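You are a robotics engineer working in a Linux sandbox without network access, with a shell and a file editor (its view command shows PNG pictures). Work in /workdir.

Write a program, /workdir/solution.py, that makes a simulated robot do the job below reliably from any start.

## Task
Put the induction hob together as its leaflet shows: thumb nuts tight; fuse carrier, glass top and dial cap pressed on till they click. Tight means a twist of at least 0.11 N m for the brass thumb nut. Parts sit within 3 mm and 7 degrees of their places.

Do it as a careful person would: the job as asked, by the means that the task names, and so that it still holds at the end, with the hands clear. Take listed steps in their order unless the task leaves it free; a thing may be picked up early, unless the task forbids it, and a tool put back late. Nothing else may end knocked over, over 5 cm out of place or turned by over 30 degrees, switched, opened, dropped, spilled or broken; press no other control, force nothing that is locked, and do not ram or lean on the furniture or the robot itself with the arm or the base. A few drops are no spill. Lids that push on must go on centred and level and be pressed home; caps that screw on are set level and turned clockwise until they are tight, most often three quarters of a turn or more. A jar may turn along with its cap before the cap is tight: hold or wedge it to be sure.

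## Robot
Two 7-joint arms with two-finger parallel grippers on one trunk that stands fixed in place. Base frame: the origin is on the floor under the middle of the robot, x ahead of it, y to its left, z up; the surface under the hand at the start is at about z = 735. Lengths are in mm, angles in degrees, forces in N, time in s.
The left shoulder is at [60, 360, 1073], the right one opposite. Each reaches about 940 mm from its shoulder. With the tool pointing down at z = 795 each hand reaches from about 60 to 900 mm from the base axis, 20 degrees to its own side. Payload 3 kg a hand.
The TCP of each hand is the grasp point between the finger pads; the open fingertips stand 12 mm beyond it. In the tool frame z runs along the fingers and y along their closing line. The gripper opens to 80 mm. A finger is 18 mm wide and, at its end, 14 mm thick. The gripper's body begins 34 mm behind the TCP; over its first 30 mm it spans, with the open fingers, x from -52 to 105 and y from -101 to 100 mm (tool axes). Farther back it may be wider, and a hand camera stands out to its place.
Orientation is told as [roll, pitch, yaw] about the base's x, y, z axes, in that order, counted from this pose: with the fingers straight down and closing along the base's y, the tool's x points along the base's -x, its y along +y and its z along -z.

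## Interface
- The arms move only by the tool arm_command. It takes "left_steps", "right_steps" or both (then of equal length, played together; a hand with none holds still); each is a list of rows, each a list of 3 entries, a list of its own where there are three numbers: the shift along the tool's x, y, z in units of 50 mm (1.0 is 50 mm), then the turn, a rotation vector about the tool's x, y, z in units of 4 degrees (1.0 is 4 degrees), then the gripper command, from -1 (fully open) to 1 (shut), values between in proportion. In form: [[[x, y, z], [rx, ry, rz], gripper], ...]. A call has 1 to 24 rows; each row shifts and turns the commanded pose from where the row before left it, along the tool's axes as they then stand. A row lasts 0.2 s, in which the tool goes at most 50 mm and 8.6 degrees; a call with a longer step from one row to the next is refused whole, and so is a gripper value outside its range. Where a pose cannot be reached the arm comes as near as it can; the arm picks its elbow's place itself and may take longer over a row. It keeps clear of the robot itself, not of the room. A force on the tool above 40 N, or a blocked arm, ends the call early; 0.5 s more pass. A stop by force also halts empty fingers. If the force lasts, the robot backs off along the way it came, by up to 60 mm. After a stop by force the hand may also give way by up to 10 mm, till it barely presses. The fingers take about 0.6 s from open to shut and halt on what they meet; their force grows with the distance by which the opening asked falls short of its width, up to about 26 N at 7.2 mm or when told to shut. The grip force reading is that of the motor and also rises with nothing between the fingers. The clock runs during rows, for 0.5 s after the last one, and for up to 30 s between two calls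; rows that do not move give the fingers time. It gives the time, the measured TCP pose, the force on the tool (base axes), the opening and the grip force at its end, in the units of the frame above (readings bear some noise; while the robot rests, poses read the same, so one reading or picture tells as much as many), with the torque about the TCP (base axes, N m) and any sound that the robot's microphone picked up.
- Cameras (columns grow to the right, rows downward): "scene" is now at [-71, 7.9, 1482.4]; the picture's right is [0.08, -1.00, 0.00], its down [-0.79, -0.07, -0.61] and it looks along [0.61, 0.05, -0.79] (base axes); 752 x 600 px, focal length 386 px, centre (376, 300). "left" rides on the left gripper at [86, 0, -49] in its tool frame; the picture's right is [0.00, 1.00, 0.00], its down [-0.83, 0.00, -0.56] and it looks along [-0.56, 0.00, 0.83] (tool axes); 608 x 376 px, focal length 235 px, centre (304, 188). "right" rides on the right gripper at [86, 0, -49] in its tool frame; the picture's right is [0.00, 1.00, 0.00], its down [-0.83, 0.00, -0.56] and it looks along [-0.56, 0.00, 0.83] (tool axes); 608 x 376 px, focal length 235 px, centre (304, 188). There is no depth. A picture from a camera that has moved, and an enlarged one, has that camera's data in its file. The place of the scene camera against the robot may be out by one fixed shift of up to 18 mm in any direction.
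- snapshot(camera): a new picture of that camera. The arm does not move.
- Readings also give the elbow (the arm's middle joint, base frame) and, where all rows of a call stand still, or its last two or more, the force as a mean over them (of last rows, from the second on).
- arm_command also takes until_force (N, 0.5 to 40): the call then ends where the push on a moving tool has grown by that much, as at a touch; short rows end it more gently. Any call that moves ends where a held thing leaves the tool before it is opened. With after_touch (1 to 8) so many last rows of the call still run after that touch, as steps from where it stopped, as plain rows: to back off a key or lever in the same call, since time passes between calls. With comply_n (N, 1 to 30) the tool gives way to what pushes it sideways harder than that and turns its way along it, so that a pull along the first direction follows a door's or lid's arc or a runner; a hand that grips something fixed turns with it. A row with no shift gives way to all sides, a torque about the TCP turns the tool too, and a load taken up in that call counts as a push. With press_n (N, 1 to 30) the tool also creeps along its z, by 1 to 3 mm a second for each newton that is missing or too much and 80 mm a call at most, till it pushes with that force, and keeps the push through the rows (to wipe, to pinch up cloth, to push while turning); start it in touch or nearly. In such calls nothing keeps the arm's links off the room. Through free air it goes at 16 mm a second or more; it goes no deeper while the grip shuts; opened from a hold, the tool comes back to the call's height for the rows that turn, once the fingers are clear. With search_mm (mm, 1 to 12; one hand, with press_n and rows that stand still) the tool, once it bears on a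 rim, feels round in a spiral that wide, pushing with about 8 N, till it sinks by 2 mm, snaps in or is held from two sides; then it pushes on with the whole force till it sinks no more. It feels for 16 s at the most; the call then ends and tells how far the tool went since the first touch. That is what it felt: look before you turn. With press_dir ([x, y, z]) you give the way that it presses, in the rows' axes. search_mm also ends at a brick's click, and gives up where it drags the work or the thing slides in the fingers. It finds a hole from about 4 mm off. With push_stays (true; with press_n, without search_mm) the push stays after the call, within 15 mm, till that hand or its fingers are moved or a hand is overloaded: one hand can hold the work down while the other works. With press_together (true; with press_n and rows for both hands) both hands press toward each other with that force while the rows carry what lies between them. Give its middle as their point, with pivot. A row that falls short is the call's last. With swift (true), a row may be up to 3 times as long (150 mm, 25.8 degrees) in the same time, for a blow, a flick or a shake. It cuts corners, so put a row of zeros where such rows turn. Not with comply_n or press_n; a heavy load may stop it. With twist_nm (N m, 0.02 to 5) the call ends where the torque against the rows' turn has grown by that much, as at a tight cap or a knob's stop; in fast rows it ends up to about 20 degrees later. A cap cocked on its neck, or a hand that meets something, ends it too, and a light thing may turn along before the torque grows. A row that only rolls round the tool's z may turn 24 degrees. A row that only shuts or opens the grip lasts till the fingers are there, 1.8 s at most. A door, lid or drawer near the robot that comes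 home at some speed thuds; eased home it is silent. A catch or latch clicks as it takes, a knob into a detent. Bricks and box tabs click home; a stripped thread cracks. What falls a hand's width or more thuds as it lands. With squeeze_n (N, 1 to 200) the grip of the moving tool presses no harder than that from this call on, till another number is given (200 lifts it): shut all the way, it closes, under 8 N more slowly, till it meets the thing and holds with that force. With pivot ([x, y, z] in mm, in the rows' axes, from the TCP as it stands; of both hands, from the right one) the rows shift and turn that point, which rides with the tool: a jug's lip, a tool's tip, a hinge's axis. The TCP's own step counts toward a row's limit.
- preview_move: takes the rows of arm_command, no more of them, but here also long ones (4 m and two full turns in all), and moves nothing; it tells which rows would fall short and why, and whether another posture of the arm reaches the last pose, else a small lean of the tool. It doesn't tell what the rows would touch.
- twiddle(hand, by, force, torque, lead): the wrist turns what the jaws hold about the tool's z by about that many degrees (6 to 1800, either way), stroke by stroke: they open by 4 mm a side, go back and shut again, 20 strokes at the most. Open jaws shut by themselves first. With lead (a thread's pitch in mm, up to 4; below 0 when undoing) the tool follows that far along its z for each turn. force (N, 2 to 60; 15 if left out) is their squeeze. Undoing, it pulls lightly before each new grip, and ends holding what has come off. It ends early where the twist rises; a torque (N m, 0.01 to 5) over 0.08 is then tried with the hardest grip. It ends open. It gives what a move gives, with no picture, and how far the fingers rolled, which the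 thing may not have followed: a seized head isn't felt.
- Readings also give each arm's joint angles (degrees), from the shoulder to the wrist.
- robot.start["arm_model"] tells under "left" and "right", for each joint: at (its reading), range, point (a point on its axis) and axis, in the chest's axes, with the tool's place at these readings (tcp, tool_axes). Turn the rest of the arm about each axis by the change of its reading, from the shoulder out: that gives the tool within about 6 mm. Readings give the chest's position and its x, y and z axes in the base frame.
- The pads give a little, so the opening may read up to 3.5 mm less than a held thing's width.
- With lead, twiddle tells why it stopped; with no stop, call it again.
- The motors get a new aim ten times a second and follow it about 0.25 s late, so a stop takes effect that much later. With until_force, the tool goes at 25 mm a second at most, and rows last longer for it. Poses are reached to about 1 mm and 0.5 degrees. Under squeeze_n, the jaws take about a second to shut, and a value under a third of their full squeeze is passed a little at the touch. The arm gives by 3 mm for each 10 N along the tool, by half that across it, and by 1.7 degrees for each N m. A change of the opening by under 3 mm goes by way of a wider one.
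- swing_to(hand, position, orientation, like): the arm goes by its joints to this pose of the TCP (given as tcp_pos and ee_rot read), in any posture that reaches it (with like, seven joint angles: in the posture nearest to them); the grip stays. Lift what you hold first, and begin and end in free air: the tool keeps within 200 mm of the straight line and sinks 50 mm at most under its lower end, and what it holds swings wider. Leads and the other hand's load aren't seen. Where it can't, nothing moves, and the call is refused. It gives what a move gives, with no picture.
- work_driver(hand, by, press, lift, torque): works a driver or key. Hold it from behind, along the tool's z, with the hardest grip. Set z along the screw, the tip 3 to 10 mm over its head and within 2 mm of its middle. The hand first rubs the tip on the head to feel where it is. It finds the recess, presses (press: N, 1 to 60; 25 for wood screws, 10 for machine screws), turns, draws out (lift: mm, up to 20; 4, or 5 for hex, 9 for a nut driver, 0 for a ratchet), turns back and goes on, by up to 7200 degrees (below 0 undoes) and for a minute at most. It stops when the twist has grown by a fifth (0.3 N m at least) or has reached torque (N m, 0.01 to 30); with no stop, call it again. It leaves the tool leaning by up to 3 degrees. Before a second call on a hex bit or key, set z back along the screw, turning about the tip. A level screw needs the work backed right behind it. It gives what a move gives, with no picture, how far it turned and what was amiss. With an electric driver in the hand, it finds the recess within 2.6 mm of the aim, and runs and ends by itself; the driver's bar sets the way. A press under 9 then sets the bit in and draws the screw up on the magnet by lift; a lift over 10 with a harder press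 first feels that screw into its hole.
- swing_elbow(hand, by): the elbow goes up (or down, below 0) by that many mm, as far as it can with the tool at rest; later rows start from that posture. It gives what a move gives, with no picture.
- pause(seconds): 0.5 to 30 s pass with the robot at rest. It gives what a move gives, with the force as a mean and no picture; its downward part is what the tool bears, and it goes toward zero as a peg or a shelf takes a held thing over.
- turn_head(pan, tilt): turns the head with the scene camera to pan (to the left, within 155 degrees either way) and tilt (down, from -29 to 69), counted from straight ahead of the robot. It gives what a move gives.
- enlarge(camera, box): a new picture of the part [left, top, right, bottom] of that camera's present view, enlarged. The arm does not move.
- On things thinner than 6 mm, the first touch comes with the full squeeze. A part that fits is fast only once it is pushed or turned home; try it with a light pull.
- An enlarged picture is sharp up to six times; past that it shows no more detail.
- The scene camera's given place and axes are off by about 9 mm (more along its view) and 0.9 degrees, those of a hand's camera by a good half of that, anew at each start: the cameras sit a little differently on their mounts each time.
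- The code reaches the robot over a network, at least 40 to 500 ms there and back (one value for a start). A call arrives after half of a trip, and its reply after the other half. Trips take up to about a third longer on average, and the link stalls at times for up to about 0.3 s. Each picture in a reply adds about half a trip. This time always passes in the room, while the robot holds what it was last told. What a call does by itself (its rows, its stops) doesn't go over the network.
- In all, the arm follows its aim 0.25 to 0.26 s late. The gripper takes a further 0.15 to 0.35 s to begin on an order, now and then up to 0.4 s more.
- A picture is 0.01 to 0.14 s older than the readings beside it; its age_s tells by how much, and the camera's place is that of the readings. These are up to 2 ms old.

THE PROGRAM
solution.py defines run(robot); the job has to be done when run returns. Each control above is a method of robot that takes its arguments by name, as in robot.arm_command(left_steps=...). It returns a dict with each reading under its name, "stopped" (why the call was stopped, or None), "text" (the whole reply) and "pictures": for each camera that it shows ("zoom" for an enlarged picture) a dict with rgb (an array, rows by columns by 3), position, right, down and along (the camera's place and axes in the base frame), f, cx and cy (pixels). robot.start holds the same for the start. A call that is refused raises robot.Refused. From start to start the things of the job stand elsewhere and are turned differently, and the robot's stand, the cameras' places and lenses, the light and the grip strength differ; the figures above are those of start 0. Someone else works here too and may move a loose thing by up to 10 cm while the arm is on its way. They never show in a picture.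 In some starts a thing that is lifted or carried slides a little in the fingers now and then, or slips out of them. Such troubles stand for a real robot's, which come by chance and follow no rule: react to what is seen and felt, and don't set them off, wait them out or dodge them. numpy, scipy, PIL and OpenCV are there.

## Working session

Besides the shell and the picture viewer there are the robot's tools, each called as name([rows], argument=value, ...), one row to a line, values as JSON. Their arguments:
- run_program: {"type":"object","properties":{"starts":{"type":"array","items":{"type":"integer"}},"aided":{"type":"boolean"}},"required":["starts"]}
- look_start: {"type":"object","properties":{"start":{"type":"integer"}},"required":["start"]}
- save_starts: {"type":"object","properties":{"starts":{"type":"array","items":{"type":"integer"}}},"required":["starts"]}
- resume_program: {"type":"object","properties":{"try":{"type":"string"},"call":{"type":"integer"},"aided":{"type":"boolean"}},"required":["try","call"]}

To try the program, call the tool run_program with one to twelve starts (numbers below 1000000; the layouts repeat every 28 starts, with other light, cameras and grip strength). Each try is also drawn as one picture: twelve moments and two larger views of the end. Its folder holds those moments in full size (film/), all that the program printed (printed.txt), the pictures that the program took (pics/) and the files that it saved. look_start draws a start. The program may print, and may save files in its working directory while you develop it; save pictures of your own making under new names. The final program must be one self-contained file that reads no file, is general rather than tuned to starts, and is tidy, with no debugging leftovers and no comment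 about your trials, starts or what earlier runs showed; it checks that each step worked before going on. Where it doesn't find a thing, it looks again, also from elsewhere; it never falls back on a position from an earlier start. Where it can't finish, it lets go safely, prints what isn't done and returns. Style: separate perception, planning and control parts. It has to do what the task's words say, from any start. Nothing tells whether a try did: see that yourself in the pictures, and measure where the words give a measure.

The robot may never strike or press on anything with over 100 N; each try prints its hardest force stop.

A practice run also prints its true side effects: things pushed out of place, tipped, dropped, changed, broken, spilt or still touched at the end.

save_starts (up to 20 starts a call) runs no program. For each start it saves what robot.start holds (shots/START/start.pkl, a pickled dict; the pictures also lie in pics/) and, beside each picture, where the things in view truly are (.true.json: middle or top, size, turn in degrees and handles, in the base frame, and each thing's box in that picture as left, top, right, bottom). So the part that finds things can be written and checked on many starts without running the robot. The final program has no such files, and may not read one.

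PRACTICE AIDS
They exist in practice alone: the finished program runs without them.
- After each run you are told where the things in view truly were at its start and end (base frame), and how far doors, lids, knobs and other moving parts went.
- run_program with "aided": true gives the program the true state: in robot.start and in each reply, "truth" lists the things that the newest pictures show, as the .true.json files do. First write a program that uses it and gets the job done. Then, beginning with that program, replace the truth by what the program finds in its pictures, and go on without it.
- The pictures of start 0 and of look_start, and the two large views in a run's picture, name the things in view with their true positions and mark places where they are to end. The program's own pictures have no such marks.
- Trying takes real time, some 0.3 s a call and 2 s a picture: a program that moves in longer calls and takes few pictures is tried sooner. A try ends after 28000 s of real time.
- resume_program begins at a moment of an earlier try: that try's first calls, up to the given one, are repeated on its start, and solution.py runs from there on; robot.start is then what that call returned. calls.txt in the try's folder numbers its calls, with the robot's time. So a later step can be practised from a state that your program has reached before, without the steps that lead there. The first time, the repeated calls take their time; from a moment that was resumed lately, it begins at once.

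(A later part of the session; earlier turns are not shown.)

```bash
cd /workdir; cat src/l_look.py src/z_job.py
```

```text
# ======================================================================================
# Control: looking with the hands' cameras
# ======================================================================================

class Crew:
    """The two hands and what they know. One hand works at a time, while the other waits aside."""
    TABLE_HEIGHT, TALLEST = 735.0, 280.0

    def __init__(self, robot):
        self.link = Link(robot)
        self.hands = [Hand(self.link, side) for side in ("left", "right")]
        self.reaches = [hand.reach for hand in self.hands]
        self.scene = Scene(find_table([Picture(robot.start["pictures"]["scene"], Mount())], self.TABLE_HEIGHT))
        self.scene.bodies += [Body("column", pose_of(reach.shoulder - 360 * UP)) for reach in self.reaches]
        self.surveyed = False
        self._relief = None, None

    def relief(self, *without):
        bodies = self.scene.without(*without, *(hand.load for hand in self.hands if hand.load))
        state = [self.surveyed, self.scene.table, *(np.round(b.pose[:3] * (100, 100, 100, 2)).tobytes() for b in bodies)]
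        if state != self._relief[0]:
            self._relief = state, Relief(self.scene.table, bodies, 0 if self.surveyed else self.TALLEST)
        return self._relief[1]

    def park(self, hand):
        sign = hand.reach.sign
        aside = hand.reach.from_polar((550, -12 * sign, self.TABLE_HEIGHT + 600, 0, 0, 33 * sign))
        if distance(hand.tool, aside) > 40:
            hand.asked = 80.0
            hand.travel(aside, self.relief())
        if hand.wound:
            with contextlib.suppress(Trouble):
                hand.swing(aside, hand.reach.solve(aside), self.relief())

    def use(self, reach):
        """The hand of that arm, once the other one is out of its way."""
        for hand in self.hands:
            if hand.reach is not reach:
                self.park(hand)
        hand = self.hands[self.reaches.index(reach)]
        if hand.wound and not hand.load:
            self.park(hand)
        return hand

    def view(self, point, far, hands=None, **options):
        """Brings the hand that can do it best to look at a point; None if neither can."""
        for _ in range(3):
            plans = [(plan_view(hand.reach, point, far, self.relief(), hand.tool, **options), hand) for hand in hands or self.hands]
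            plans = [(plan.cost + hand.reach.span(point) / 400, plan.tool, hand) for plan, hand in plans if plan]
            if not plans:
                break
            _, tool, hand = min(plans, key=lambda plan: plan[0])
            self.use(hand.reach).asked = 80.0
            try:
                hand.travel(tool, self.relief())
                return hand
            except Trouble:
                hand.reach.barred.append(tool)
        return None


class Finder:
    """Looks for the things that are missing or have been moved."""

    def __init__(self, crew):
        self.crew, self.scene = crew, crew.scene

    def overview(self, **options):
        """Pictures of the whole table from high above."""
        crew, points, pictures = self.crew, [], []
        for point in self.scene.table.grid(330):
            reach = min(crew.reaches, key=lambda arm: arm.span(point))
            point = point - max(0.0, reach.span(point) - 800) * unit((point - reach.shoulder) * (1, 1, 0))
            if all(np.linalg.norm(point - other) > 130 for _, other in points):
                points.append((crew.reaches.index(reach), point))
        for side, point in sorted(points, key=lambda item: (item[0], item[1][0])):
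            hand = crew.view(point, 400, [crew.hands[side]], **options)
            if hand:
                pictures.append(hand.snapshot())
        return pictures

    def search(self, pictures):
        """Adds the missing parts that the pictures show, with a close look at the small and the doubtful ones."""
        scene = self.scene
        evidences = [Evidence(picture, scene.table) for picture in pictures]
        merits = recognise(scene.missing(), evidences, scene.bodies, scene.floor, least=0.2)
        sure = [body for body in merits if merits[body] > 0.55 and body.shape.radius > 38]
        scene.bodies += sure
        spots = [body.centre for body in merits if body not in sure]
        spots += [apply(body.pose, (x, 0, 16)) for body in scene.bodies if body.kind == "rack" for x in (0, -55, 55)]
        inspected = []
        for spot in (spots + odd_spots(evidences, scene.table, scene.bodies))[:22]:
            if scene.missing() and not scene.explains(spot) and all(np.linalg.norm(spot - other) > 25 for other in inspected):
                inspected.append(spot)
                scene.bodies += self.inspect(spot, scene.missing(), scene.bodies)

    def inspect(self, spot, kinds, known, far=190, about=60, sought=None, again=True):
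        """The things of these kinds that a close look at a spot shows, with their merits.

        One at the picture's edge gets a look of its own. A thing that is sought after it was lost may lie in any way.
        """
        hand = self.crew.view(spot, far)
        if hand is None:
            return {}
        picture, floor = hand.pictures(spot[None], about)[-1], functools.partial(self.scene.floor, body=sought)
        ways = tumbles if sought and sought.shape.radius < 80 else attitudes
        found = recognise(kinds, [Evidence(picture, self.scene.table)], known, floor, ways, 0.35)
        whole = {body: found[body] for body in found if picture.shows(body.cloud).mean() > (0.9 if again else 0.6)}
        for body in found:
            if again and body not in whole:
                others = self.inspect(body.centre, [body.kind], [*known, *whole], far, about, sought, False)
                whole |= {b: others[b] for b in others if np.linalg.norm(b.centre - body.centre) < body.shape.radius + 10}
        return whole

    def inspect_all_round(self, spot, body, kind, known, about):
        """Looks at a spot from four sides for a part that may lie on others, then closer at what it finds: {body: merit}."""
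        radius, evidences = SHAPES[kind].radius, []
        for angle in range(45, 360, 90):
            hand = self.crew.view(spot + 60 * heading(angle), 190 + radius + about / 4)
            if hand:
                evidences.append(Evidence(hand.pictures(spot[None], about)[-1], self.scene.table))
        found = recognise_propped(kind, evidences, known, functools.partial(self.scene.floor, body=body))
        best = max(found, key=found.get, default=None)
        if best and found[best] > 0.15 and about > radius + 40:
            found |= self.inspect_all_round(best.centre, body, kind, known, radius + 25)
        return found

    def confirm(self, body, pictures):
        """Fits a thing at rest anew, before it is touched."""
        scene = self.scene
        if tipped(body.pose) and scene.refit(body, pictures, LYING, least=0.75):
            return
        if not scene.refit(body, pictures, scene.belief(body), (6, 3, 1.5, 0.7, 0.4), 0.58, scene.variants(body)):
            raise Lost(body)
        if scene.ground(body):
            scene.refit(body, pictures, NUDGED)

    def follow(self, carrier, pictures):
        """Fits the base, or the glass on it, anew if the pictures show it; it may have been nudged."""
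        scene, before = self.scene, carrier.pose
        borne, pose = scene.trial(carrier, before, pictures, NUDGED)
        if borne > 0.7 and distance(pose, before) < 0.8:
            scene.move(carrier, pose)
        elif borne:
            starts = [shifted(before, 12 * heading(angle)) for angle in range(0, 360, 90) if borne < 0.6]
            if not (scene.refit(carrier, pictures, NUDGED, (10, 5, 2.5, 1.2, 0.5), max(borne - 0.02, 0.58), starts)
                    or scene.refit(carrier, pictures, ROCKED, (4, 2, 1, 0.5), max(borne + 0.1, 0.62))):
                if borne < 0.52:
                    raise Lost(scene.first("base"))
                scene.move(carrier, pose)

    def find_again(self, body, near):
        """Looks for a thing, with all that rides on it, in ever wider circles; the longer it looks, the less it asks."""
        scene, kind = self.scene, body.kind
        scene.parents.pop(body, None)
        under = [scene.first("glass")] if kind == "base" and scene.floor(near, body) > scene.table.z + 40 else []
        known, radius = scene.without(body, *under), body.shape.radius
        if len(scene.family(body)) > 1:
            kind, SHAPES["assembly"] = "assembly", scene.whole(body)

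        def looks():
            middle, far = np.array([*near[:2], scene.floor(near, body) + 10]), 300 if radius > 100 else 210
            yield self.inspect(middle, [kind], known, far + 35, 200, body)
            yield self.inspect_all_round(middle, body, kind, known, 180) if radius < 150 else {}
            yield from (self.inspect(middle + 85 * heading(a), [kind], known, far, 110, body) for a in range(45, 360, 90))
            evidences = [Evidence(picture, scene.table) for picture in self.overview()]
            likely = recognise([kind], evidences, known, functools.partial(scene.floor, body=body), least=0.2)
            spots = [other.centre for other in likely] + odd_spots(evidences, scene.table, known)
            yield from (self.inspect(spot, [kind], known, 190 + radius, 60 + radius, body) for spot in spots[:10])
            for spot in [scene.first("base").centre, *spots[:3]] if radius < 150 else ():
                yield self.inspect_all_round(spot, body, kind, known, 170)

        merits = {}
        for count, found in enumerate(looks()):
            merits |= found
            best = max(merits, key=merits.get, default=None)
            if best and merits[best] > (0.56 if count == 0 else max(0.35, 0.5 - 0.015 * count)):
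                scene.move(body, best.pose)
                scene.ground(body)
                return
        raise Trouble(f"the {body.kind} is not to be found")


class Survey:
    """Finds the table and everything on it, and calibrates the hands' cameras on the way."""

    def __init__(self, crew):
        self.crew, self.pictures = crew, []

    def run(self):
        crew, scene = self.crew, self.crew.scene
        for hand in crew.hands:
            picture = hand.snapshot()
            calibrate_on_fingers(hand.enlarge(picture, picture.screens[0].cloud))
        self.pictures = Finder(crew).overview(lowest=scene.table.z + crew.TALLEST + 45)
        scene.table = find_table(self.pictures, scene.table.z, scene.table)
        evidences = [Evidence(picture, scene.table) for picture in self.pictures]
        for kind, height in (("glass", SHAPES["rest"].high[2]), ("base", 0)):
            found = recognise([kind], evidences, scene.bodies, lambda _: scene.table.z + height, least=0.15)
            if not found:
                raise Trouble(f"the {kind} is not to be seen")
            scene.bodies += found
        for evidence in evidences:
            evidence.explain(scene.bodies)
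        leaflet = find_leaflet(evidences, scene.table)
        if leaflet:
            fit({leaflet: LYING}, self.pictures, scene.bodies, (6, 3, 1.5))
            scene.bodies.append(leaflet)
        crew.surveyed = True
        self.calibrate()
        scene.bodies.append(Body("rest", raised(scene.first("glass").pose, -SHAPES["rest"].high[2])))
        scene.bodies += recognise(["coil", "main board", "key board", "rack"], evidences, scene.bodies, scene.floor)
        Finder(crew).search(self.pictures[:len(evidences)])

    def calibrate(self):
        """Each hand looks at the glass from several sides; that fixes its camera's mount and the table's height."""
        crew, scene = self.crew, self.crew.scene
        glass, base = scene.first("glass"), scene.first("base")
        for hand in crew.hands:
            for facing, far, along, slant in ((90, 290, 0, 14), (0, 200, 60, 0), (0, 270, 0, 42), (-90, 290, -60, 28), (-150, 220, 0, 0)):
                if crew.view(apply(glass.pose, (along, 0, 30)), far, [hand], facing=-hand.reach.sign * facing, slant=slant):
                    self.pictures.append(hand.snapshot())
        calibrate_on_glass(glass, base, self.pictures, scene.bodies, [hand.mount for hand in crew.hands])
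        scene.table.pose[2, 3] = glass.pose[2, 3] - SHAPES["rest"].high[2]


# ======================================================================================
# The job, in the leaflet's order
# ======================================================================================

class Job:
    """The base is filled while it stands on the glass, where both hands reach it; then it goes back on the table."""
    SHIFT = 62.0  # how far the glass can be moved along its rest
    NEAR = 300.0  # parts this near to its middle may be freed by that
    TRIES = 6

    def __init__(self, crew):
        self.crew, self.scene = crew, crew.scene
        self.finder = Finder(crew)
        self.handler, self.pair = Handler(crew, self.finder), Pair(crew, self.finder)
        self.base, self.glass, self.rest = map(self.scene.first, ("base", "glass", "rest"))
        self.parts = {}  # the part of each seat that has been begun
        self.fastened, self.checked = set(), set()  # the seats that have clicked or come tight; those found right
        self.shifts, self.cleared = [0.0, self.SHIFT, -self.SHIFT], False

    def undone(self):
        return [seat for seat in LEAFLET if seat not in self.checked or self.parts[seat] not in self.scene.parents]

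    def next_step(self):
        """The step that is due, with its arguments; None when all is done."""
        seat = next(iter(self.undone()), None)
        on_table = self.base.pose[2, 3] < self.scene.table.z + 10 and not self.handler.holder(self.base)
        on_glass = not on_table and not self.handler.holder(self.base)
        if seat is None:
            return None
        if not self.cleared:
            return self.clear_round_glass,
        if seat is LEAFLET[0] and not on_glass:
            return self.raise_base,
        if seat.kind == "glass":
            return (self.close, seat) if on_table else (self.lower_base,)
        return self.mount, seat

    def run(self):
        """Does step after step; after trouble it backs off, sets things right and does the step that is then due."""
        troubles, lost, troubled = collections.Counter(), [], False
        while step := self.next_step():
            try:
                if troubled:
                    self.back_off()
                    troubled = False
                elif lost:
                    self.empty_hands()
                    self.finder.find_again(lost[-1].body, lost[-1].near)
                    lost.pop()
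                else:
                    step[0](*step[1:])
            except Trouble as trouble:
                troubles[step], troubled = troubles[step] + 1, True
                if troubles[step] == self.TRIES:
                    raise
                lost += [trouble] * isinstance(trouble, Lost)
                for reach in self.crew.reaches if isinstance(trouble, NoWay) else ():
                    reach.barred.clear()

    def back_off(self):
        if self.pair.grips:
            self.pair.abandon()
        for hand in self.crew.hands:
            if hand.tool[2, 3] < self.scene.table.z + 180:
                hand.rise(50, 10)

    def empty_hands(self):
        for hand in self.crew.hands:
            if hand.load:
                self.handler.put_aside(hand.load)

    def stack(self, shift):
        """The glass, that far along its rest, and the base on top of it."""
        home = raised(self.rest.pose, SHAPES["rest"].high[2])
        return [Body("glass", home @ pose_of((shift, 0, 0))), Body("base", raised(home, SHAPES["glass"].high[2]))]

    def working_shift(self):
        """Where the glass is to lie while it bears the base, so that the base can afterwards be set down beside it."""
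        def cost(shift):
            glass, base = self.stack(shift)
            relief = Relief(self.scene.table, [glass, *self.scene.without(self.glass, self.base, *self.scene.loose())])
            return plan_stand(self.crew.reaches, base.pose, glass.pose, relief)[0] + 7 * bool(shift)

        return min((0.0, self.SHIFT), key=cost)

    def working_relief(self, body, *others):
        """The relief as it will be with the base on the glass, where it may wander a little, without that body."""
        glass, base = self.stack(self.working_shift)
        bases = [Body("base", shifted(base.pose, 14 * heading(angle))) for angle in range(0, 360, 60)]
        return Relief(self.scene.table, [*self.scene.without(body, self.glass, self.base), glass, *bases, *others])

    def crowded(self, within=np.inf):
        """The parts, within that distance of the rest, that the hands could hardly take once the base is on the glass."""
        near = [body for body in self.scene.loose() if distance(body.pose, self.rest.pose) < within]
        return [body for body in near if not can_take(holds_of(self.crew.reaches, body.kind, 28), body.pose, self.working_relief(body))]

    def clear_away(self, body):
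        """Moves a part to a place where the glass and the base will not be in the way."""
        swept = [self.stack(shift)[0] for shift in (self.SHIFT, -self.SHIFT) if self.shifts]
        self.handler.make_room(body)
        self.handler.put_aside(body, later=self.working_relief(body, Body("base", self.base.pose), *swept))

    def clear_crowded(self, within=np.inf):
        for body in self.crowded(within):
            with contextlib.suppress(NoWay):
                self.clear_away(body)

    def shift_glass(self, shift):
        crew, scene = self.crew, self.scene
        if abs(apply(inverse(self.rest.pose), self.glass.pose[:3, 3])[0] - shift) < 12:
            return
        goal = glass_on_rest(self.rest.pose, shift, Relief(scene.table, [self.base]))
        for body in scene.loose():
            if overlap(body, Body("glass", raised(goal, -1))) > 0:
                self.clear_away(body)
        self.pair.lay(self.glass, goal)

    def clear_round_glass(self):
        """Gets the parts out from under the glass, which is shifted to uncover them, from beside it and from far behind it."""
        scene = self.scene
        self.empty_hands()
        while self.shifts and (scene.missing() or self.crowded(self.NEAR)):
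            shift = self.shifts[0]
            self.shift_glass(shift)
            for across, far in ((-80, 210), (80, 210), (0, 210), (-50, 290), (50, 290)) if shift else ():
                if scene.missing() and (far < 250 or len(self.shifts) == 1):
                    spot = apply(self.rest.pose, (-np.sign(shift) * 135, across, 8))
                    scene.bodies += self.finder.inspect(spot, scene.missing(), scene.bodies, far, 65)
            self.clear_crowded(self.NEAR)
            self.shifts.pop(0)
        self.shift_glass(self.working_shift)
        self.shifts.clear()
        self.clear_crowded()
        self.cleared = True

    def raise_base(self):
        goals = [self.glass.pose @ pose_of((-self.working_shift, 0, SHAPES["glass"].high[2]))]
        self.handler.set_down(*self.handler.fetch(self.base, goals))

    def part_for(self, seat):
        if seat not in self.parts:
            free = [body for body in self.scene.loose(seat.kind) if body not in self.parts.values()]
            if not free:
                self.finder.search(self.finder.overview())
                raise Trouble(f"the {seat.kind} has not been found")
            self.parts[seat] = free[0]
        return self.parts[seat]

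    def mount(self, seat):
        """Puts one part on, fastens it and checks it."""
        handler, body, hand = self.handler, self.part_for(seat), None
        if not handler.holder(body):
            self.empty_hands()
        self.checked.discard(seat)
        self.crew.link.sounds.clear()
        if body not in self.scene.parents:
            self.fastened.discard(seat)
            hand = handler.seat(body, seat)
            if seat.fastening != "thread":
                handler.let_go(hand, 45)
        if seat.fastening and seat not in self.fastened:
            hand = handler.tighten(body, seat, hand) if seat.fastening == "thread" else self.click(body, seat, hand)
            self.fastened.add(seat)
        off, turned = handler.error(body, seat, hand)
        if not seat.fastening and (off > 1.4 or turned > 3):
            off, turned = handler.error(body, seat, handler.press(body, 7, hand))
        if off > 2.4 or turned > 5.5:
            if seat.fastening:
                self.fastened.discard(seat)
            else:
                del self.scene.parents[body]
            raise Trouble(f"the {seat.kind} does not sit right")
        self.scene.move(body, seat.nearest(self.scene.parents[body].pose, body.pose))
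        self.checked.add(seat)

    def click(self, body, seat, hand):
        """Presses a part that has not clicked yet; if it then neither clicks nor sits right, it is to be put on anew."""
        if not self.crew.link.clicked():
            hand = self.handler.press(body, 29, hand)
        if not self.crew.link.clicked() and self.handler.error(body, seat, hand)[0] > 1:
            del self.scene.parents[body]
            raise Trouble(f"the {seat.kind} does not click")
        return hand

    def lower_base(self):
        """Takes the filled base to the table; the cap is moved if it lies in the way."""
        crew, caps = self.crew, self.scene.loose("cap")
        self.empty_hands()
        plans = (plan_stand(crew.reaches, self.base.pose, self.glass.pose, crew.relief(self.base, *gone)) for gone in ([], caps))
        _, goal = min(((cost + 4 * moved, goal) for moved, (cost, goal) in enumerate(plans)), key=lambda plan: plan[0])
        if goal is None:
            raise Trouble("there is no place on the table for the base")
        for cap in caps:
            later = Relief(self.scene.table, [*self.scene.without(cap), Body("glass", raised(goal, 38))])
            if later.room(cap.cloud + 3 * UP) < 6:
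                self.handler.put_aside(cap, later=later)
        self.pair.lay(self.base, goal)

    def close(self, seat):
        """Puts the glass on, and presses it home if it has not gone there."""
        glass, link = self.glass, self.crew.link
        try:
            self.pair.put_on(glass, seat)
        except NoWay:
            self.lower_base()
            raise
        off = distance(glass.pose, self.base.pose @ seat.pose)
        if off < 8 and (off > 2.5 or not link.clicked()):
            self.handler.press(glass, 29)
        if not link.clicked():
            raise Trouble("the glass does not click")
        glass.pose = flat_pose(*glass.pose[:2, 3], (self.base.pose @ seat.pose)[2, 3], yaw_of(glass.pose))
        self.scene.parents[glass], self.parts[seat] = self.base, glass
        self.checked.add(seat)


def run(robot):
    crew, job = Crew(robot), None
    try:
        Survey(crew).run()
        job = Job(crew)
        job.run()
    except Trouble as trouble:
        print(f"Gave up: {trouble}. Not done:", ", ".join(seat.kind for seat in (job.undone() if job else LEAFLET)))
        if job:
            with contextlib.suppress(Trouble):
                job.back_off()
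                job.empty_hands()
    for hand in crew.hands:
        with contextlib.suppress(Trouble):
            crew.park(hand)
```

```bash
cd /workdir; cat src/h_plan.py
```

```text
@dataclass(eq=False)
class Grip:
    """A tool pose in the frame of the thing that it holds.

    A thin thing may be met askew: the fingers turn it into line as they shut.
    """
    tool: np.ndarray
    handle: Handle
    skew: float = 0.0
    cost: float = 0.0

    @property
    def lean(self):
        return round(180 - tilt_of(self.tool))

    @property
    def entry(self):
        """The tool's pose before the fingers shut."""
        middle = pose_of((self.handle.x, self.handle.y, 0))
        return middle @ flat_pose(0, 0, 0, self.skew) @ inverse(middle) @ self.tool

    def opening(self, margin, skewed=True):
        skew = np.radians(abs(self.skew) * skewed)
        return min(80.0, self.handle.width / np.cos(skew) + 28 * np.tan(skew) + 2 * margin)


PAD = np.array([(x, 0, z) for x in spaced(-9, 9, 1) for z in spaced(-6, 12.2, 1)])


@functools.lru_cache(maxsize=None)
def grips_of(kind):
    """All grips on a thing's handles, with the tool leaning about its closing line; the best first."""
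    found = []
    for rank, handle in enumerate(HANDLES[kind]):
        bearings = range(0, 360, 30) if handle.closing is None else (handle.closing, handle.closing + 180)
        skews = (0, 22, -22, 44, -44) if handle.width < 5 and kind != "base" else (0,)
        for closing, lean, skew in itertools.product(bearings, (0, 10, -10, 19, -19, 28, -28, 38, 47), skews):
            rotation = turn("z", closing - 90) @ turn("y", lean) @ TOOL_DOWN
            pad = PAD @ rotation.T
            height = handle.tips - pad[:, 2].min() + 0.5
            middle = pad[pad[:, 2] + height < handle.top].mean(0)
            cost = 0.25 * rank + abs(lean) / (30 if handle.closing is not None else 18) + abs(skew) / 15
            grip = Grip(pose_of((handle.x - middle[0], handle.y - middle[1], height), rotation), handle, skew, cost)
            if SHAPES[kind].gap(apply(grip.entry, hand_points(round(grip.opening(2))))).min() > 0:
                found.append(grip)
    return sorted(found, key=lambda grip: grip.cost)


def holds_with(reaches, grips):
    return [(reach, grip) for grip in grips for reach in reaches]


def holds_of(reaches, kind, lean=90):
    """Each arm with each grip on a thing's handles, the best grips first."""
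    return holds_with(reaches, [grip for grip in grips_of(kind) if grip.lean <= lean])


def taking(reach, grip, pose, relief):
    """The cost of taking a thing, and the opening to come with; None where it is not possible."""
    for margin, cost in ((6, 0), (3, 0.4)):
        found = stance(reach, pose @ grip.entry, grip.opening(margin), relief)
        if found:
            return found.cost + cost + 2 * abs(found.tool[2, 1]), grip.opening(margin)
    return None


def setting(reach, grip, goals, relief):
    """The cost of setting a thing down at the easiest of the goals, and that goal; None where it is not possible."""
    options = []
    for goal in goals:
        found = stance(reach, raised(goal, grip.handle.short) @ grip.tool, grip.opening(2, False), relief)
        if found:
            middle, eye = apply(goal, (grip.handle.x, grip.handle.y, grip.handle.tips)), apply(found.tool, CAMERA_IN_TOOL[:3, 3])
            blind = relief.headroom(np.linspace(middle, eye + 20 * UP, 60)[5:], 1) < 0
            options += [(found.cost + 0.8 * blind, goal)] * (grip.lean < 20 or not blind)
    return min(options, key=lambda option: option[0], default=None)


def can_take(holds, pose, relief):
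    return any(taking(reach, grip, pose, relief) for reach, grip in holds)


@dataclass
class Carry:
    """One hand takes a thing with one grip and sets it down at a goal."""
    reach: Reach
    grip: Grip
    goal: np.ndarray
    cost: float


def plan_carry(holds, pose, goals, relief, later=None):
    """The cheapest carry from a pose (None for a thing in hand) to one of the goals; later is the relief there."""
    best = None
    for reach, grip in holds:
        if best and grip.cost + 0.4 > best.cost:
            break
        taken = (0.0,) if pose is None else taking(reach, grip, pose, relief)
        there = taken and setting(reach, grip, goals, later or relief)
        if there and (best is None or grip.cost + taken[0] + there[0] < best.cost):
            best = Carry(reach, grip, there[1], grip.cost + taken[0] + there[0])
    return best


def onward(holds, goals, relief):
    """The best of the holds with which a thing can be set down at one of the goals."""
    return list(itertools.islice((hold for hold in holds if setting(*hold, goals, relief)), 30))


def slides():
    """Ways in which a load may have slid and turned between the pads, the likeliest first."""
    ways = ((0, 2.5, 0), (0, 5.5, 0), (3, 0, 0), (3, 3.5, 0), (0, -3, 0), (0, 8.5, 0), (3, 7, 0), (6, 2, 0),
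            (0, 1, 10), (0, 5, 10), (0, 2, 22), (0, 6, 22))
    return [pose_of((sign * x, 0, z), turn("y", sign * tilt)) for x, z, tilt in ways for sign in (1, -1)[:1 + bool(x or tilt)]]


def misses():
    """Offsets with which to try a seat, should the part not go in where it was seen."""
    return [0 * UP] * 2 + [heading(angle) for angle in range(45, 360, 90)]


TIPS = np.array(list(itertools.product((-9, 9), (-14, 14), (12.2,))))  # the corners of the shut fingers' ends


def plan_shove(reaches, body, relief, others, wanted):
    """A push with shut fingers that slides a thing to a wanted pose: the arm, its first pose and the shift, or None.

    Others is the relief without the thing.
    """
    cloud, options = body.cloud, []
    for angle in range(0, 360, 20):
        way, local = heading(angle), (cloud - body.centre) @ turn("z", angle)
        behind = body.centre + (local[np.abs(local[:, 1]) < 18, 0].min() - 6) * way
        starts = []
        for reach, roll, lean in itertools.product(reaches, (0, 180, 90, 270), (0, 20, -20, 38, -38)):
            rotation = turn("z", angle + roll) @ turn("y", lean) @ TOOL_DOWN
            tips = TIPS @ rotation.T
            place = behind - tips.mean(0) - np.ptp(tips @ way) / 2 * way
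            found = stance(reach, pose_of((*place[:2], cloud[:, 2].min() + 1.3 - tips[:, 2].min()), rotation), 0, relief)
            starts += [(found.cost + abs(lean) / 30, reach, found.tool)] if found else []
        welcome = 0
        for length in range(15, 180, 15):
            moved = cloud[::3] + length * way
            starts = [start for start in starts if stance(start[1], shifted(start[2], (length + 6) * way), 0, others)]
            if not starts or others.headroom(moved, 1) < -3 or others.table.inset(moved).min() < 15:
                break
            welcome = (welcome + 1) * wanted(shifted(body.pose, length * way))
            if welcome > 1:
                cost, reach, tool = min(starts, key=lambda start: start[0])
                options.append((cost + length / 50, reach, tool, (length + 6) * way))
                break
    return min(options, key=lambda option: option[0])[1:] if options else None


def plan_press(reaches, body, relief, present=None):
    """An arm and a pose at which its shut fingers touch the top of a thing; None if there is none."""
    handle = HANDLES[body.kind][0]
    point, options = apply(body.pose, (handle.x, handle.y, handle.top)), []
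    for reach, roll, lean in itertools.product(reaches, range(0, 360, 30), (0, 12, 24)):
        outward = bearing(point - reach.shoulder)
        rotation = turn("z", outward) @ turn("y", -lean) @ turn("z", yaw_of(body.pose) + roll - outward) @ TOOL_DOWN
        tips = TIPS @ rotation.T
        tool = pose_of(point - tips[tips[:, 2] < tips[:, 2].min() + 1].mean(0), rotation)
        found = stance(reach, raised(tool, 3 + body.shape.radius * np.radians(tilt_of(body.pose))), 0, relief)
        if found:
            away = 0 if present is None else distance(tool, present) / 200 + angle_between(tool, present) / 200
            options.append((found.cost + lean / 10 + away, reach, tool))
    return min(options, key=lambda option: option[0])[1:] if options else None


def free_poses(hull, relief, yaws, price, apart=35):
    """Poses on the table at which a hull has room, in the order of their price and their room."""
    table = relief.table
    spots = table.grid(12, 20)
    clear = cv2.distanceTransform(np.uint8(relief.tenths <= 0), cv2.DIST_L2, 5)
    hull = hull[ConvexHull(hull[:, :2]).vertices] * (1, 1, 0)
    rim = np.linspace(hull, np.roll(hull, 1, 0), 1 + 48 // len(hull), endpoint=False).reshape(-1, 3)
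    foot = np.vstack([rim, 0.8 * rim, 0.6 * rim, 0.35 * rim[::2], 0 * rim[:1]])
    rooms = []
    for yaw in yaws:
        points = spots[:, None] + foot @ turn("z", yaw).T
        cells = np.clip(np.round(apply(relief.to_cells, points)[..., :2]).astype(int), 0, np.subtract(clear.shape, 1))
        rooms.append(np.minimum(clear[cells[..., 0], cells[..., 1]], 2 * table.inset(points)).min(1))
    rooms = np.array(rooms)
    costs = np.where(rooms > 8, 30 / np.maximum(rooms, 1) + price(spots), np.inf)
    given = [[] for _ in yaws]
    for row, column in zip(*np.unravel_index(np.argsort(costs, axis=None), costs.shape)):
        if costs[row, column] == np.inf:
            return
        if all(np.linalg.norm(spots[column] - other) > apart for other in given[row]):
            given[row].append(spots[column])
            yield flat_pose(*spots[column], yaws[row])


def spans_of(reaches, spots):
    return np.array([np.linalg.norm((spots - reach.shoulder)[:, :2], axis=1) for reach in reaches])


def plan_staging(kind, holds, pose, relief, later, onward, attitude=np.eye(3)):
    """A carry to a free place on the table from where one of the onward holds can take the thing."""
    if pose is not None:
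        holds = list(itertools.islice((hold for hold in holds if taking(*hold, pose, relief)), 10))

    def price(spots):
        spans = [spans_of({reach for reach, _ in group}, spots).min(0) for group in (holds, onward)]
        return sum(np.maximum(np.abs(span - 560) - 140, 0) / 60 for span in spans) + 40 / later.table.inset(spots).clip(1)

    lying, carries = pose_of((0, 0, -(SHAPES[kind].hull @ attitude[2]).min()), attitude), []
    yaws = range(0, 360, 90 if SYMMETRY.get(kind) == 0 and attitude[2, 2] == 1 else 30)
    places = free_poses(apply(lying, SHAPES[kind].hull), later, yaws, price) if holds and onward else ()
    for count, place in enumerate(itertools.islice(places, 400)):
        goal = place @ lying
        carry = plan_carry(holds, pose, [goal], relief, later)
        after = carry and plan_carry(onward, goal, [goal], later)
        if after:
            carries.append((carry.cost + after.cost + count / 60, carry))
        if len(carries) > 7:
            break
    return min(carries, key=lambda item: item[0], default=(0, None))[1]


@functools.lru_cache(maxsize=None)
def clamping_faces(kind, axis):
    """Where the pads can bear when they close along one of a part's axes.

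    Gives a frame with its y along that axis, a grid across it, and for each pair of faces their two heights
    and a map: 1 where both bear, and far below 0 where something stands in the way.
    """
    shape, frame, pairs = SHAPES[kind], np.roll(np.eye(3), axis - 1, 0), []
    grid = np.stack(np.meshgrid(*(np.arange(v.min() - 28, v.max() + 28, 0.5) for v in (shape.hull @ frame).T[::2]), indexing="ij"), -1)

    def gap(height):
        return shape.gap(np.insert(grid, 1, height, -1) @ frame.T)

    for low, high in {(round(c[:, axis].min(), 1), round(c[:, axis].max(), 1)) for c in (shape.hull, shape.bulk[0].corners)}:
        if high - low < 74:
            in_way = np.min([gap(y) for y in (low - 2, low - 8, high + 2, high + 8)], 0) < 1.5
            pairs.append((low, high, (np.maximum(gap(low + 0.25), gap(high - 0.25)) < 0) - 1000 * in_way))
    return frame, grid, pairs


@functools.lru_cache(maxsize=None)
def turning_grips(kind, before, after):
    """Grips on a part that keep the hand off the table whichever of two of its directions points up."""
    shape, ups, found = SHAPES[kind], np.array([before, after]), []
    for axis in np.flatnonzero(np.abs(ups).max(0) < 0.15):
        frame, grid, pairs = clamping_faces(kind, axis)
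        spots = grid[32:-32:3, 32:-32:3].reshape(-1, 2)
        for (low, high, face), side, angle in itertools.product(pairs, (0, 180), range(0, 360, 5)):
            rotation, hand = frame @ turn("y", angle) @ turn("z", side), hand_points(round(high - low + 6))
            places = np.insert(spots, 1, (low + high) / 2, 1) @ frame.T
            sunk = (hand @ rotation.T @ ups.T - 0.04 * np.abs(hand[:, :1])).min(0) - (shape.hull @ ups.T).min(0)
            clear = np.all(places @ ups.T + sunk > 1.2, 1) & np.all(ups @ rotation[:, 2] < -0.4)
            cells = np.round((spots[clear, None] + (PAD @ rotation.T @ frame)[:, ::2] - grid[0, 0]) / 0.5).astype(int)
            shares = face[cells[..., 0], cells[..., 1]].sum(1) / np.clip((face > 0).sum() / 4, 1, 250)
            if shares.max(initial=0) > 0.25:
                best = (np.minimum(shares, 1) - np.linalg.norm(places[clear] - shape.centre, axis=1) / 100).argmax()
                tool, cost = pose_of(places[clear][best], rotation), 0.5 / min(shares[best], 1) + 2 + (ups @ rotation[:, 2]).sum()
                if shares[best] > 0.2 and shape.gap(apply(tool, hand)).min() > 1:
                    found.append(Grip(tool, Handle(0, 0, shape.centre[2], shape.high[2], high - low), 0, cost))
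    return sorted(found, key=lambda grip: grip.cost)


@functools.lru_cache(maxsize=None)
def turnings(kind, before, goes):
    """The first goes that set a tipped part upright within so many: the grips for each, and the attitude to let go in.

    The part may be let go while it still leans, if it then falls the right way.
    """
    found = []
    for after in resting_ups(kind):
        angle = np.degrees(np.arccos(np.clip(np.dot(unit(before), unit(after)), -1, 1)))
        if 20 < angle < 125 and (after[2] > 0.75 or (goes > 1 and turnings(kind, after, goes - 1))):
            axis = unit(np.cross(after, before))
            for share in (0, 0.3, 0.5, 0.7):
                short = share * min(steadiness(kind, after, np.cross(unit(after), axis)), angle)
                up = from_rotvec(np.radians(short) * axis) @ unit(after)
                grips = turning_grips(kind, before, tuple(up.round(3)))
                found += [(grips[0].cost + short / 40 + share, grips, attitude_of(up))] if grips else []
    return [option[1:] for option in sorted(found, key=lambda option: option[0])]


def plan_righting(reaches, body, relief):
    """A carry that turns a tipped part nearer to upright, or else brings it to where that can be done."""
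    up, holds = nearest_up(body.kind, body.pose), functools.partial(holds_with, reaches)
    options = next(filter(None, (turnings(body.kind, up, goes) for goes in (1, 2, 3))), [])
    plans = [(holds(grips), holds(grips), attitude) for grips, attitude in options]
    plans += [(holds(turning_grips(body.kind, up, up)), holds(grips), attitude_of(unit(up))) for grips, _ in options[:2]]
    return next(filter(None, (plan_staging(body.kind, now, body.pose, relief, relief, then, attitude)
                              for now, then, attitude in plans)), None)


def plan_stand(reaches, base, glass, relief):
    """A free place to which both hands can carry the base, and where glass and cap can be put on: (cost, pose or None).

    It costs much more if the base must not land even a little astray.
    """
    seats = {seat.kind: seat for seat in LEAFLET}
    caps, bare = holds_of(reaches, "cap", 0)[:8], Relief(relief.table, [body for body in relief.bodies if body.kind != "glass"])
    corners = np.array([(1, 1, 0), (1, -1, 0), (-1, 1, 0), (-1, -1, 0)]) * SHAPES["glass"].high
    yaws, plans = yaw_of(glass) + np.array([0, -15, 15, -30, 30, -45, 45, -65, 65, -90, 90]), []

    def stretch(spots, yaw):
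        """How far an arm has to reach for the hands to hold two opposite corners."""
        left, right = np.stack([spans_of(reaches, spots + corner) for corner in corners @ turn("z", yaw).T], 1)
        return np.maximum(left, right[::-1]).min(0)

    def price(spots):
        spans, stretches = spans_of(reaches, spots), np.array([stretch(spots, yaw) for yaw in yaws])
        return (np.maximum(spans - 600, 0).sum(0) / 60 + np.maximum(420 - spans, 0).sum(0) / 40
                + np.linalg.norm((spots - glass[:3, 3])[:, :2], axis=1) / 300
                + np.where(stretches < 885, np.maximum(stretches - 820, 0) / 15, np.inf))

    coarse, fine = (free_poses(SHAPES["glass"].hull, relief, yaws, price, apart) for apart in (35, 10))
    for count, goal in enumerate(itertools.chain(itertools.islice(coarse, 60), itertools.islice(fine, 300))):
        on_top = goal @ seats["glass"].pose
        first = plan_cradles(reaches, "base", [base, goal], relief)
        second = first and plan_cradles(reaches, "glass", [glass, on_top], bare)
        if second and plan_carry(caps, None, seats["cap"].poses(on_top), relief):
            astray = plan_cradles(reaches, "glass", [glass, *(on_top @ flat_pose(off, off, 0, off) for off in (3, -3))], bare)
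            cost = first[0] + (astray[0] if astray else second[0] + 8)
            plans.append((cost + min(count, 20) / 40 + abs(wrap(yaw_of(goal) - yaw_of(glass))) / 60, goal))
        if any(cost < 9 for cost, _ in plans) and (len(plans) > 5 or count > 20):
            break
    return min(plans, key=lambda plan: plan[0], default=(np.inf, None))


def glass_on_rest(rest, shift, relief):
    """The pose of the glass when it is set down that far along its rest; one end may come to lie on the base."""
    half, bars = SHAPES["glass"].high, SHAPES["rest"].high
    corners = np.array([(1, 1, 0), (1, -1, 0), (-1, -1, 0), (-1, 1, 0)]) * (half - 1)
    rim = np.linspace(corners, np.roll(corners, 1, 0), 200).reshape(-1, 3)
    hinge = rest @ pose_of((-np.sign(shift) * bars[0], 0, bars[2]))
    for tilt in np.arange(0, 6, 0.2):
        pose = hinge @ pose_of(rotation=turn("y", -np.sign(shift) * tilt)) @ inverse(hinge) @ rest @ pose_of((shift, 0, bars[2]))
        if relief.headroom(apply(pose, rim), 0) > -0.8:
            return pose
    return None


def plan_view(reach, point, far, relief, present, facing=None, slant=0.0, lowest=0.0):
    """A stance from which the hand's camera, about that far away, has the point in the middle of its view."""
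    outward, options = bearing(point - reach.shoulder), []
    for back, roll, lean in itertools.product((0, 14, 28, 42), range(0, 360, 30), (14, 24, 34)):
        sight = turn("z", outward) @ turn("y", -back)
        rotation = sight @ turn("z", roll) @ turn("y", lean) @ TOOL_DOWN
        tool = pose_of(point + far * sight[:, 2] - rotation @ CAMERA_IN_TOOL[:3, 3], rotation)
        turned = abs(wrap(roll - facing)) / 25 if facing is not None else angle_between(tool, present) / 150
        options.append((abs(back - slant) / 12 + (34 - lean) / 40 + turned, raised(tool, max(0.0, lowest - tool[2, 3]))))
    best = None
    for cost, tool in sorted(options, key=lambda option: option[0]):
        if best and cost > best.cost:
            break
        eye = apply(tool, CAMERA_IN_TOOL[:3, 3])
        if relief.headroom(apply(tool, hand_points(80)), 14) < 25:
            continue
        found = stance(reach, tool, 80, relief)
        if found and found.posture.slack > 6:
            found.cost += cost + 3 * any(b.hides(point[None], eye)[0] for b in relief.bodies if b.shape.radius > 150)
            best = found if best is None or found.cost < best.cost else best
    return best


def plan_route(reach, start, joints, goal, points, relief, level=False):
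    """Up, round the shoulder and down again, as low as the points that ride with the tool allow.

    Gives the poses, the posture over the goal, and whether the arm can follow the poses between.
    """
    floors = [relief.headroom(apply(pose, points), 14) for pose in (start, goal)]
    if distance(start, goal) < 60 and angle_between(start, goal) < 20 and min(floors) > 8:
        return [goal], reach.solve(goal), True
    for height in np.arange(min(start[2, 3], goal[2, 3]), relief.table.z + 460, 12):
        first, last = (raised(pose, max(0.0, height - pose[2, 3])) for pose in (start, goal))
        posture = reach.solve(last) if min(relief.headroom(apply(p, points), 14) for p in (first, last)) > 14 else None
        if posture is None:
            continue
        arc = reach.arc(first, joints, last, posture.joints, level)
        if all(relief.headroom(apply(pose, points), 14) > 14 for pose in arc):
            postures = [(pose, reach.solve(pose)) for pose in arc[::2]]
            if all(relief.headroom(arm_points(*pair), 14) > 0 for pair in postures if pair[1]):
                return [first, *arc, goal], posture, all(pair[1] for pair in postures)
    return None
```

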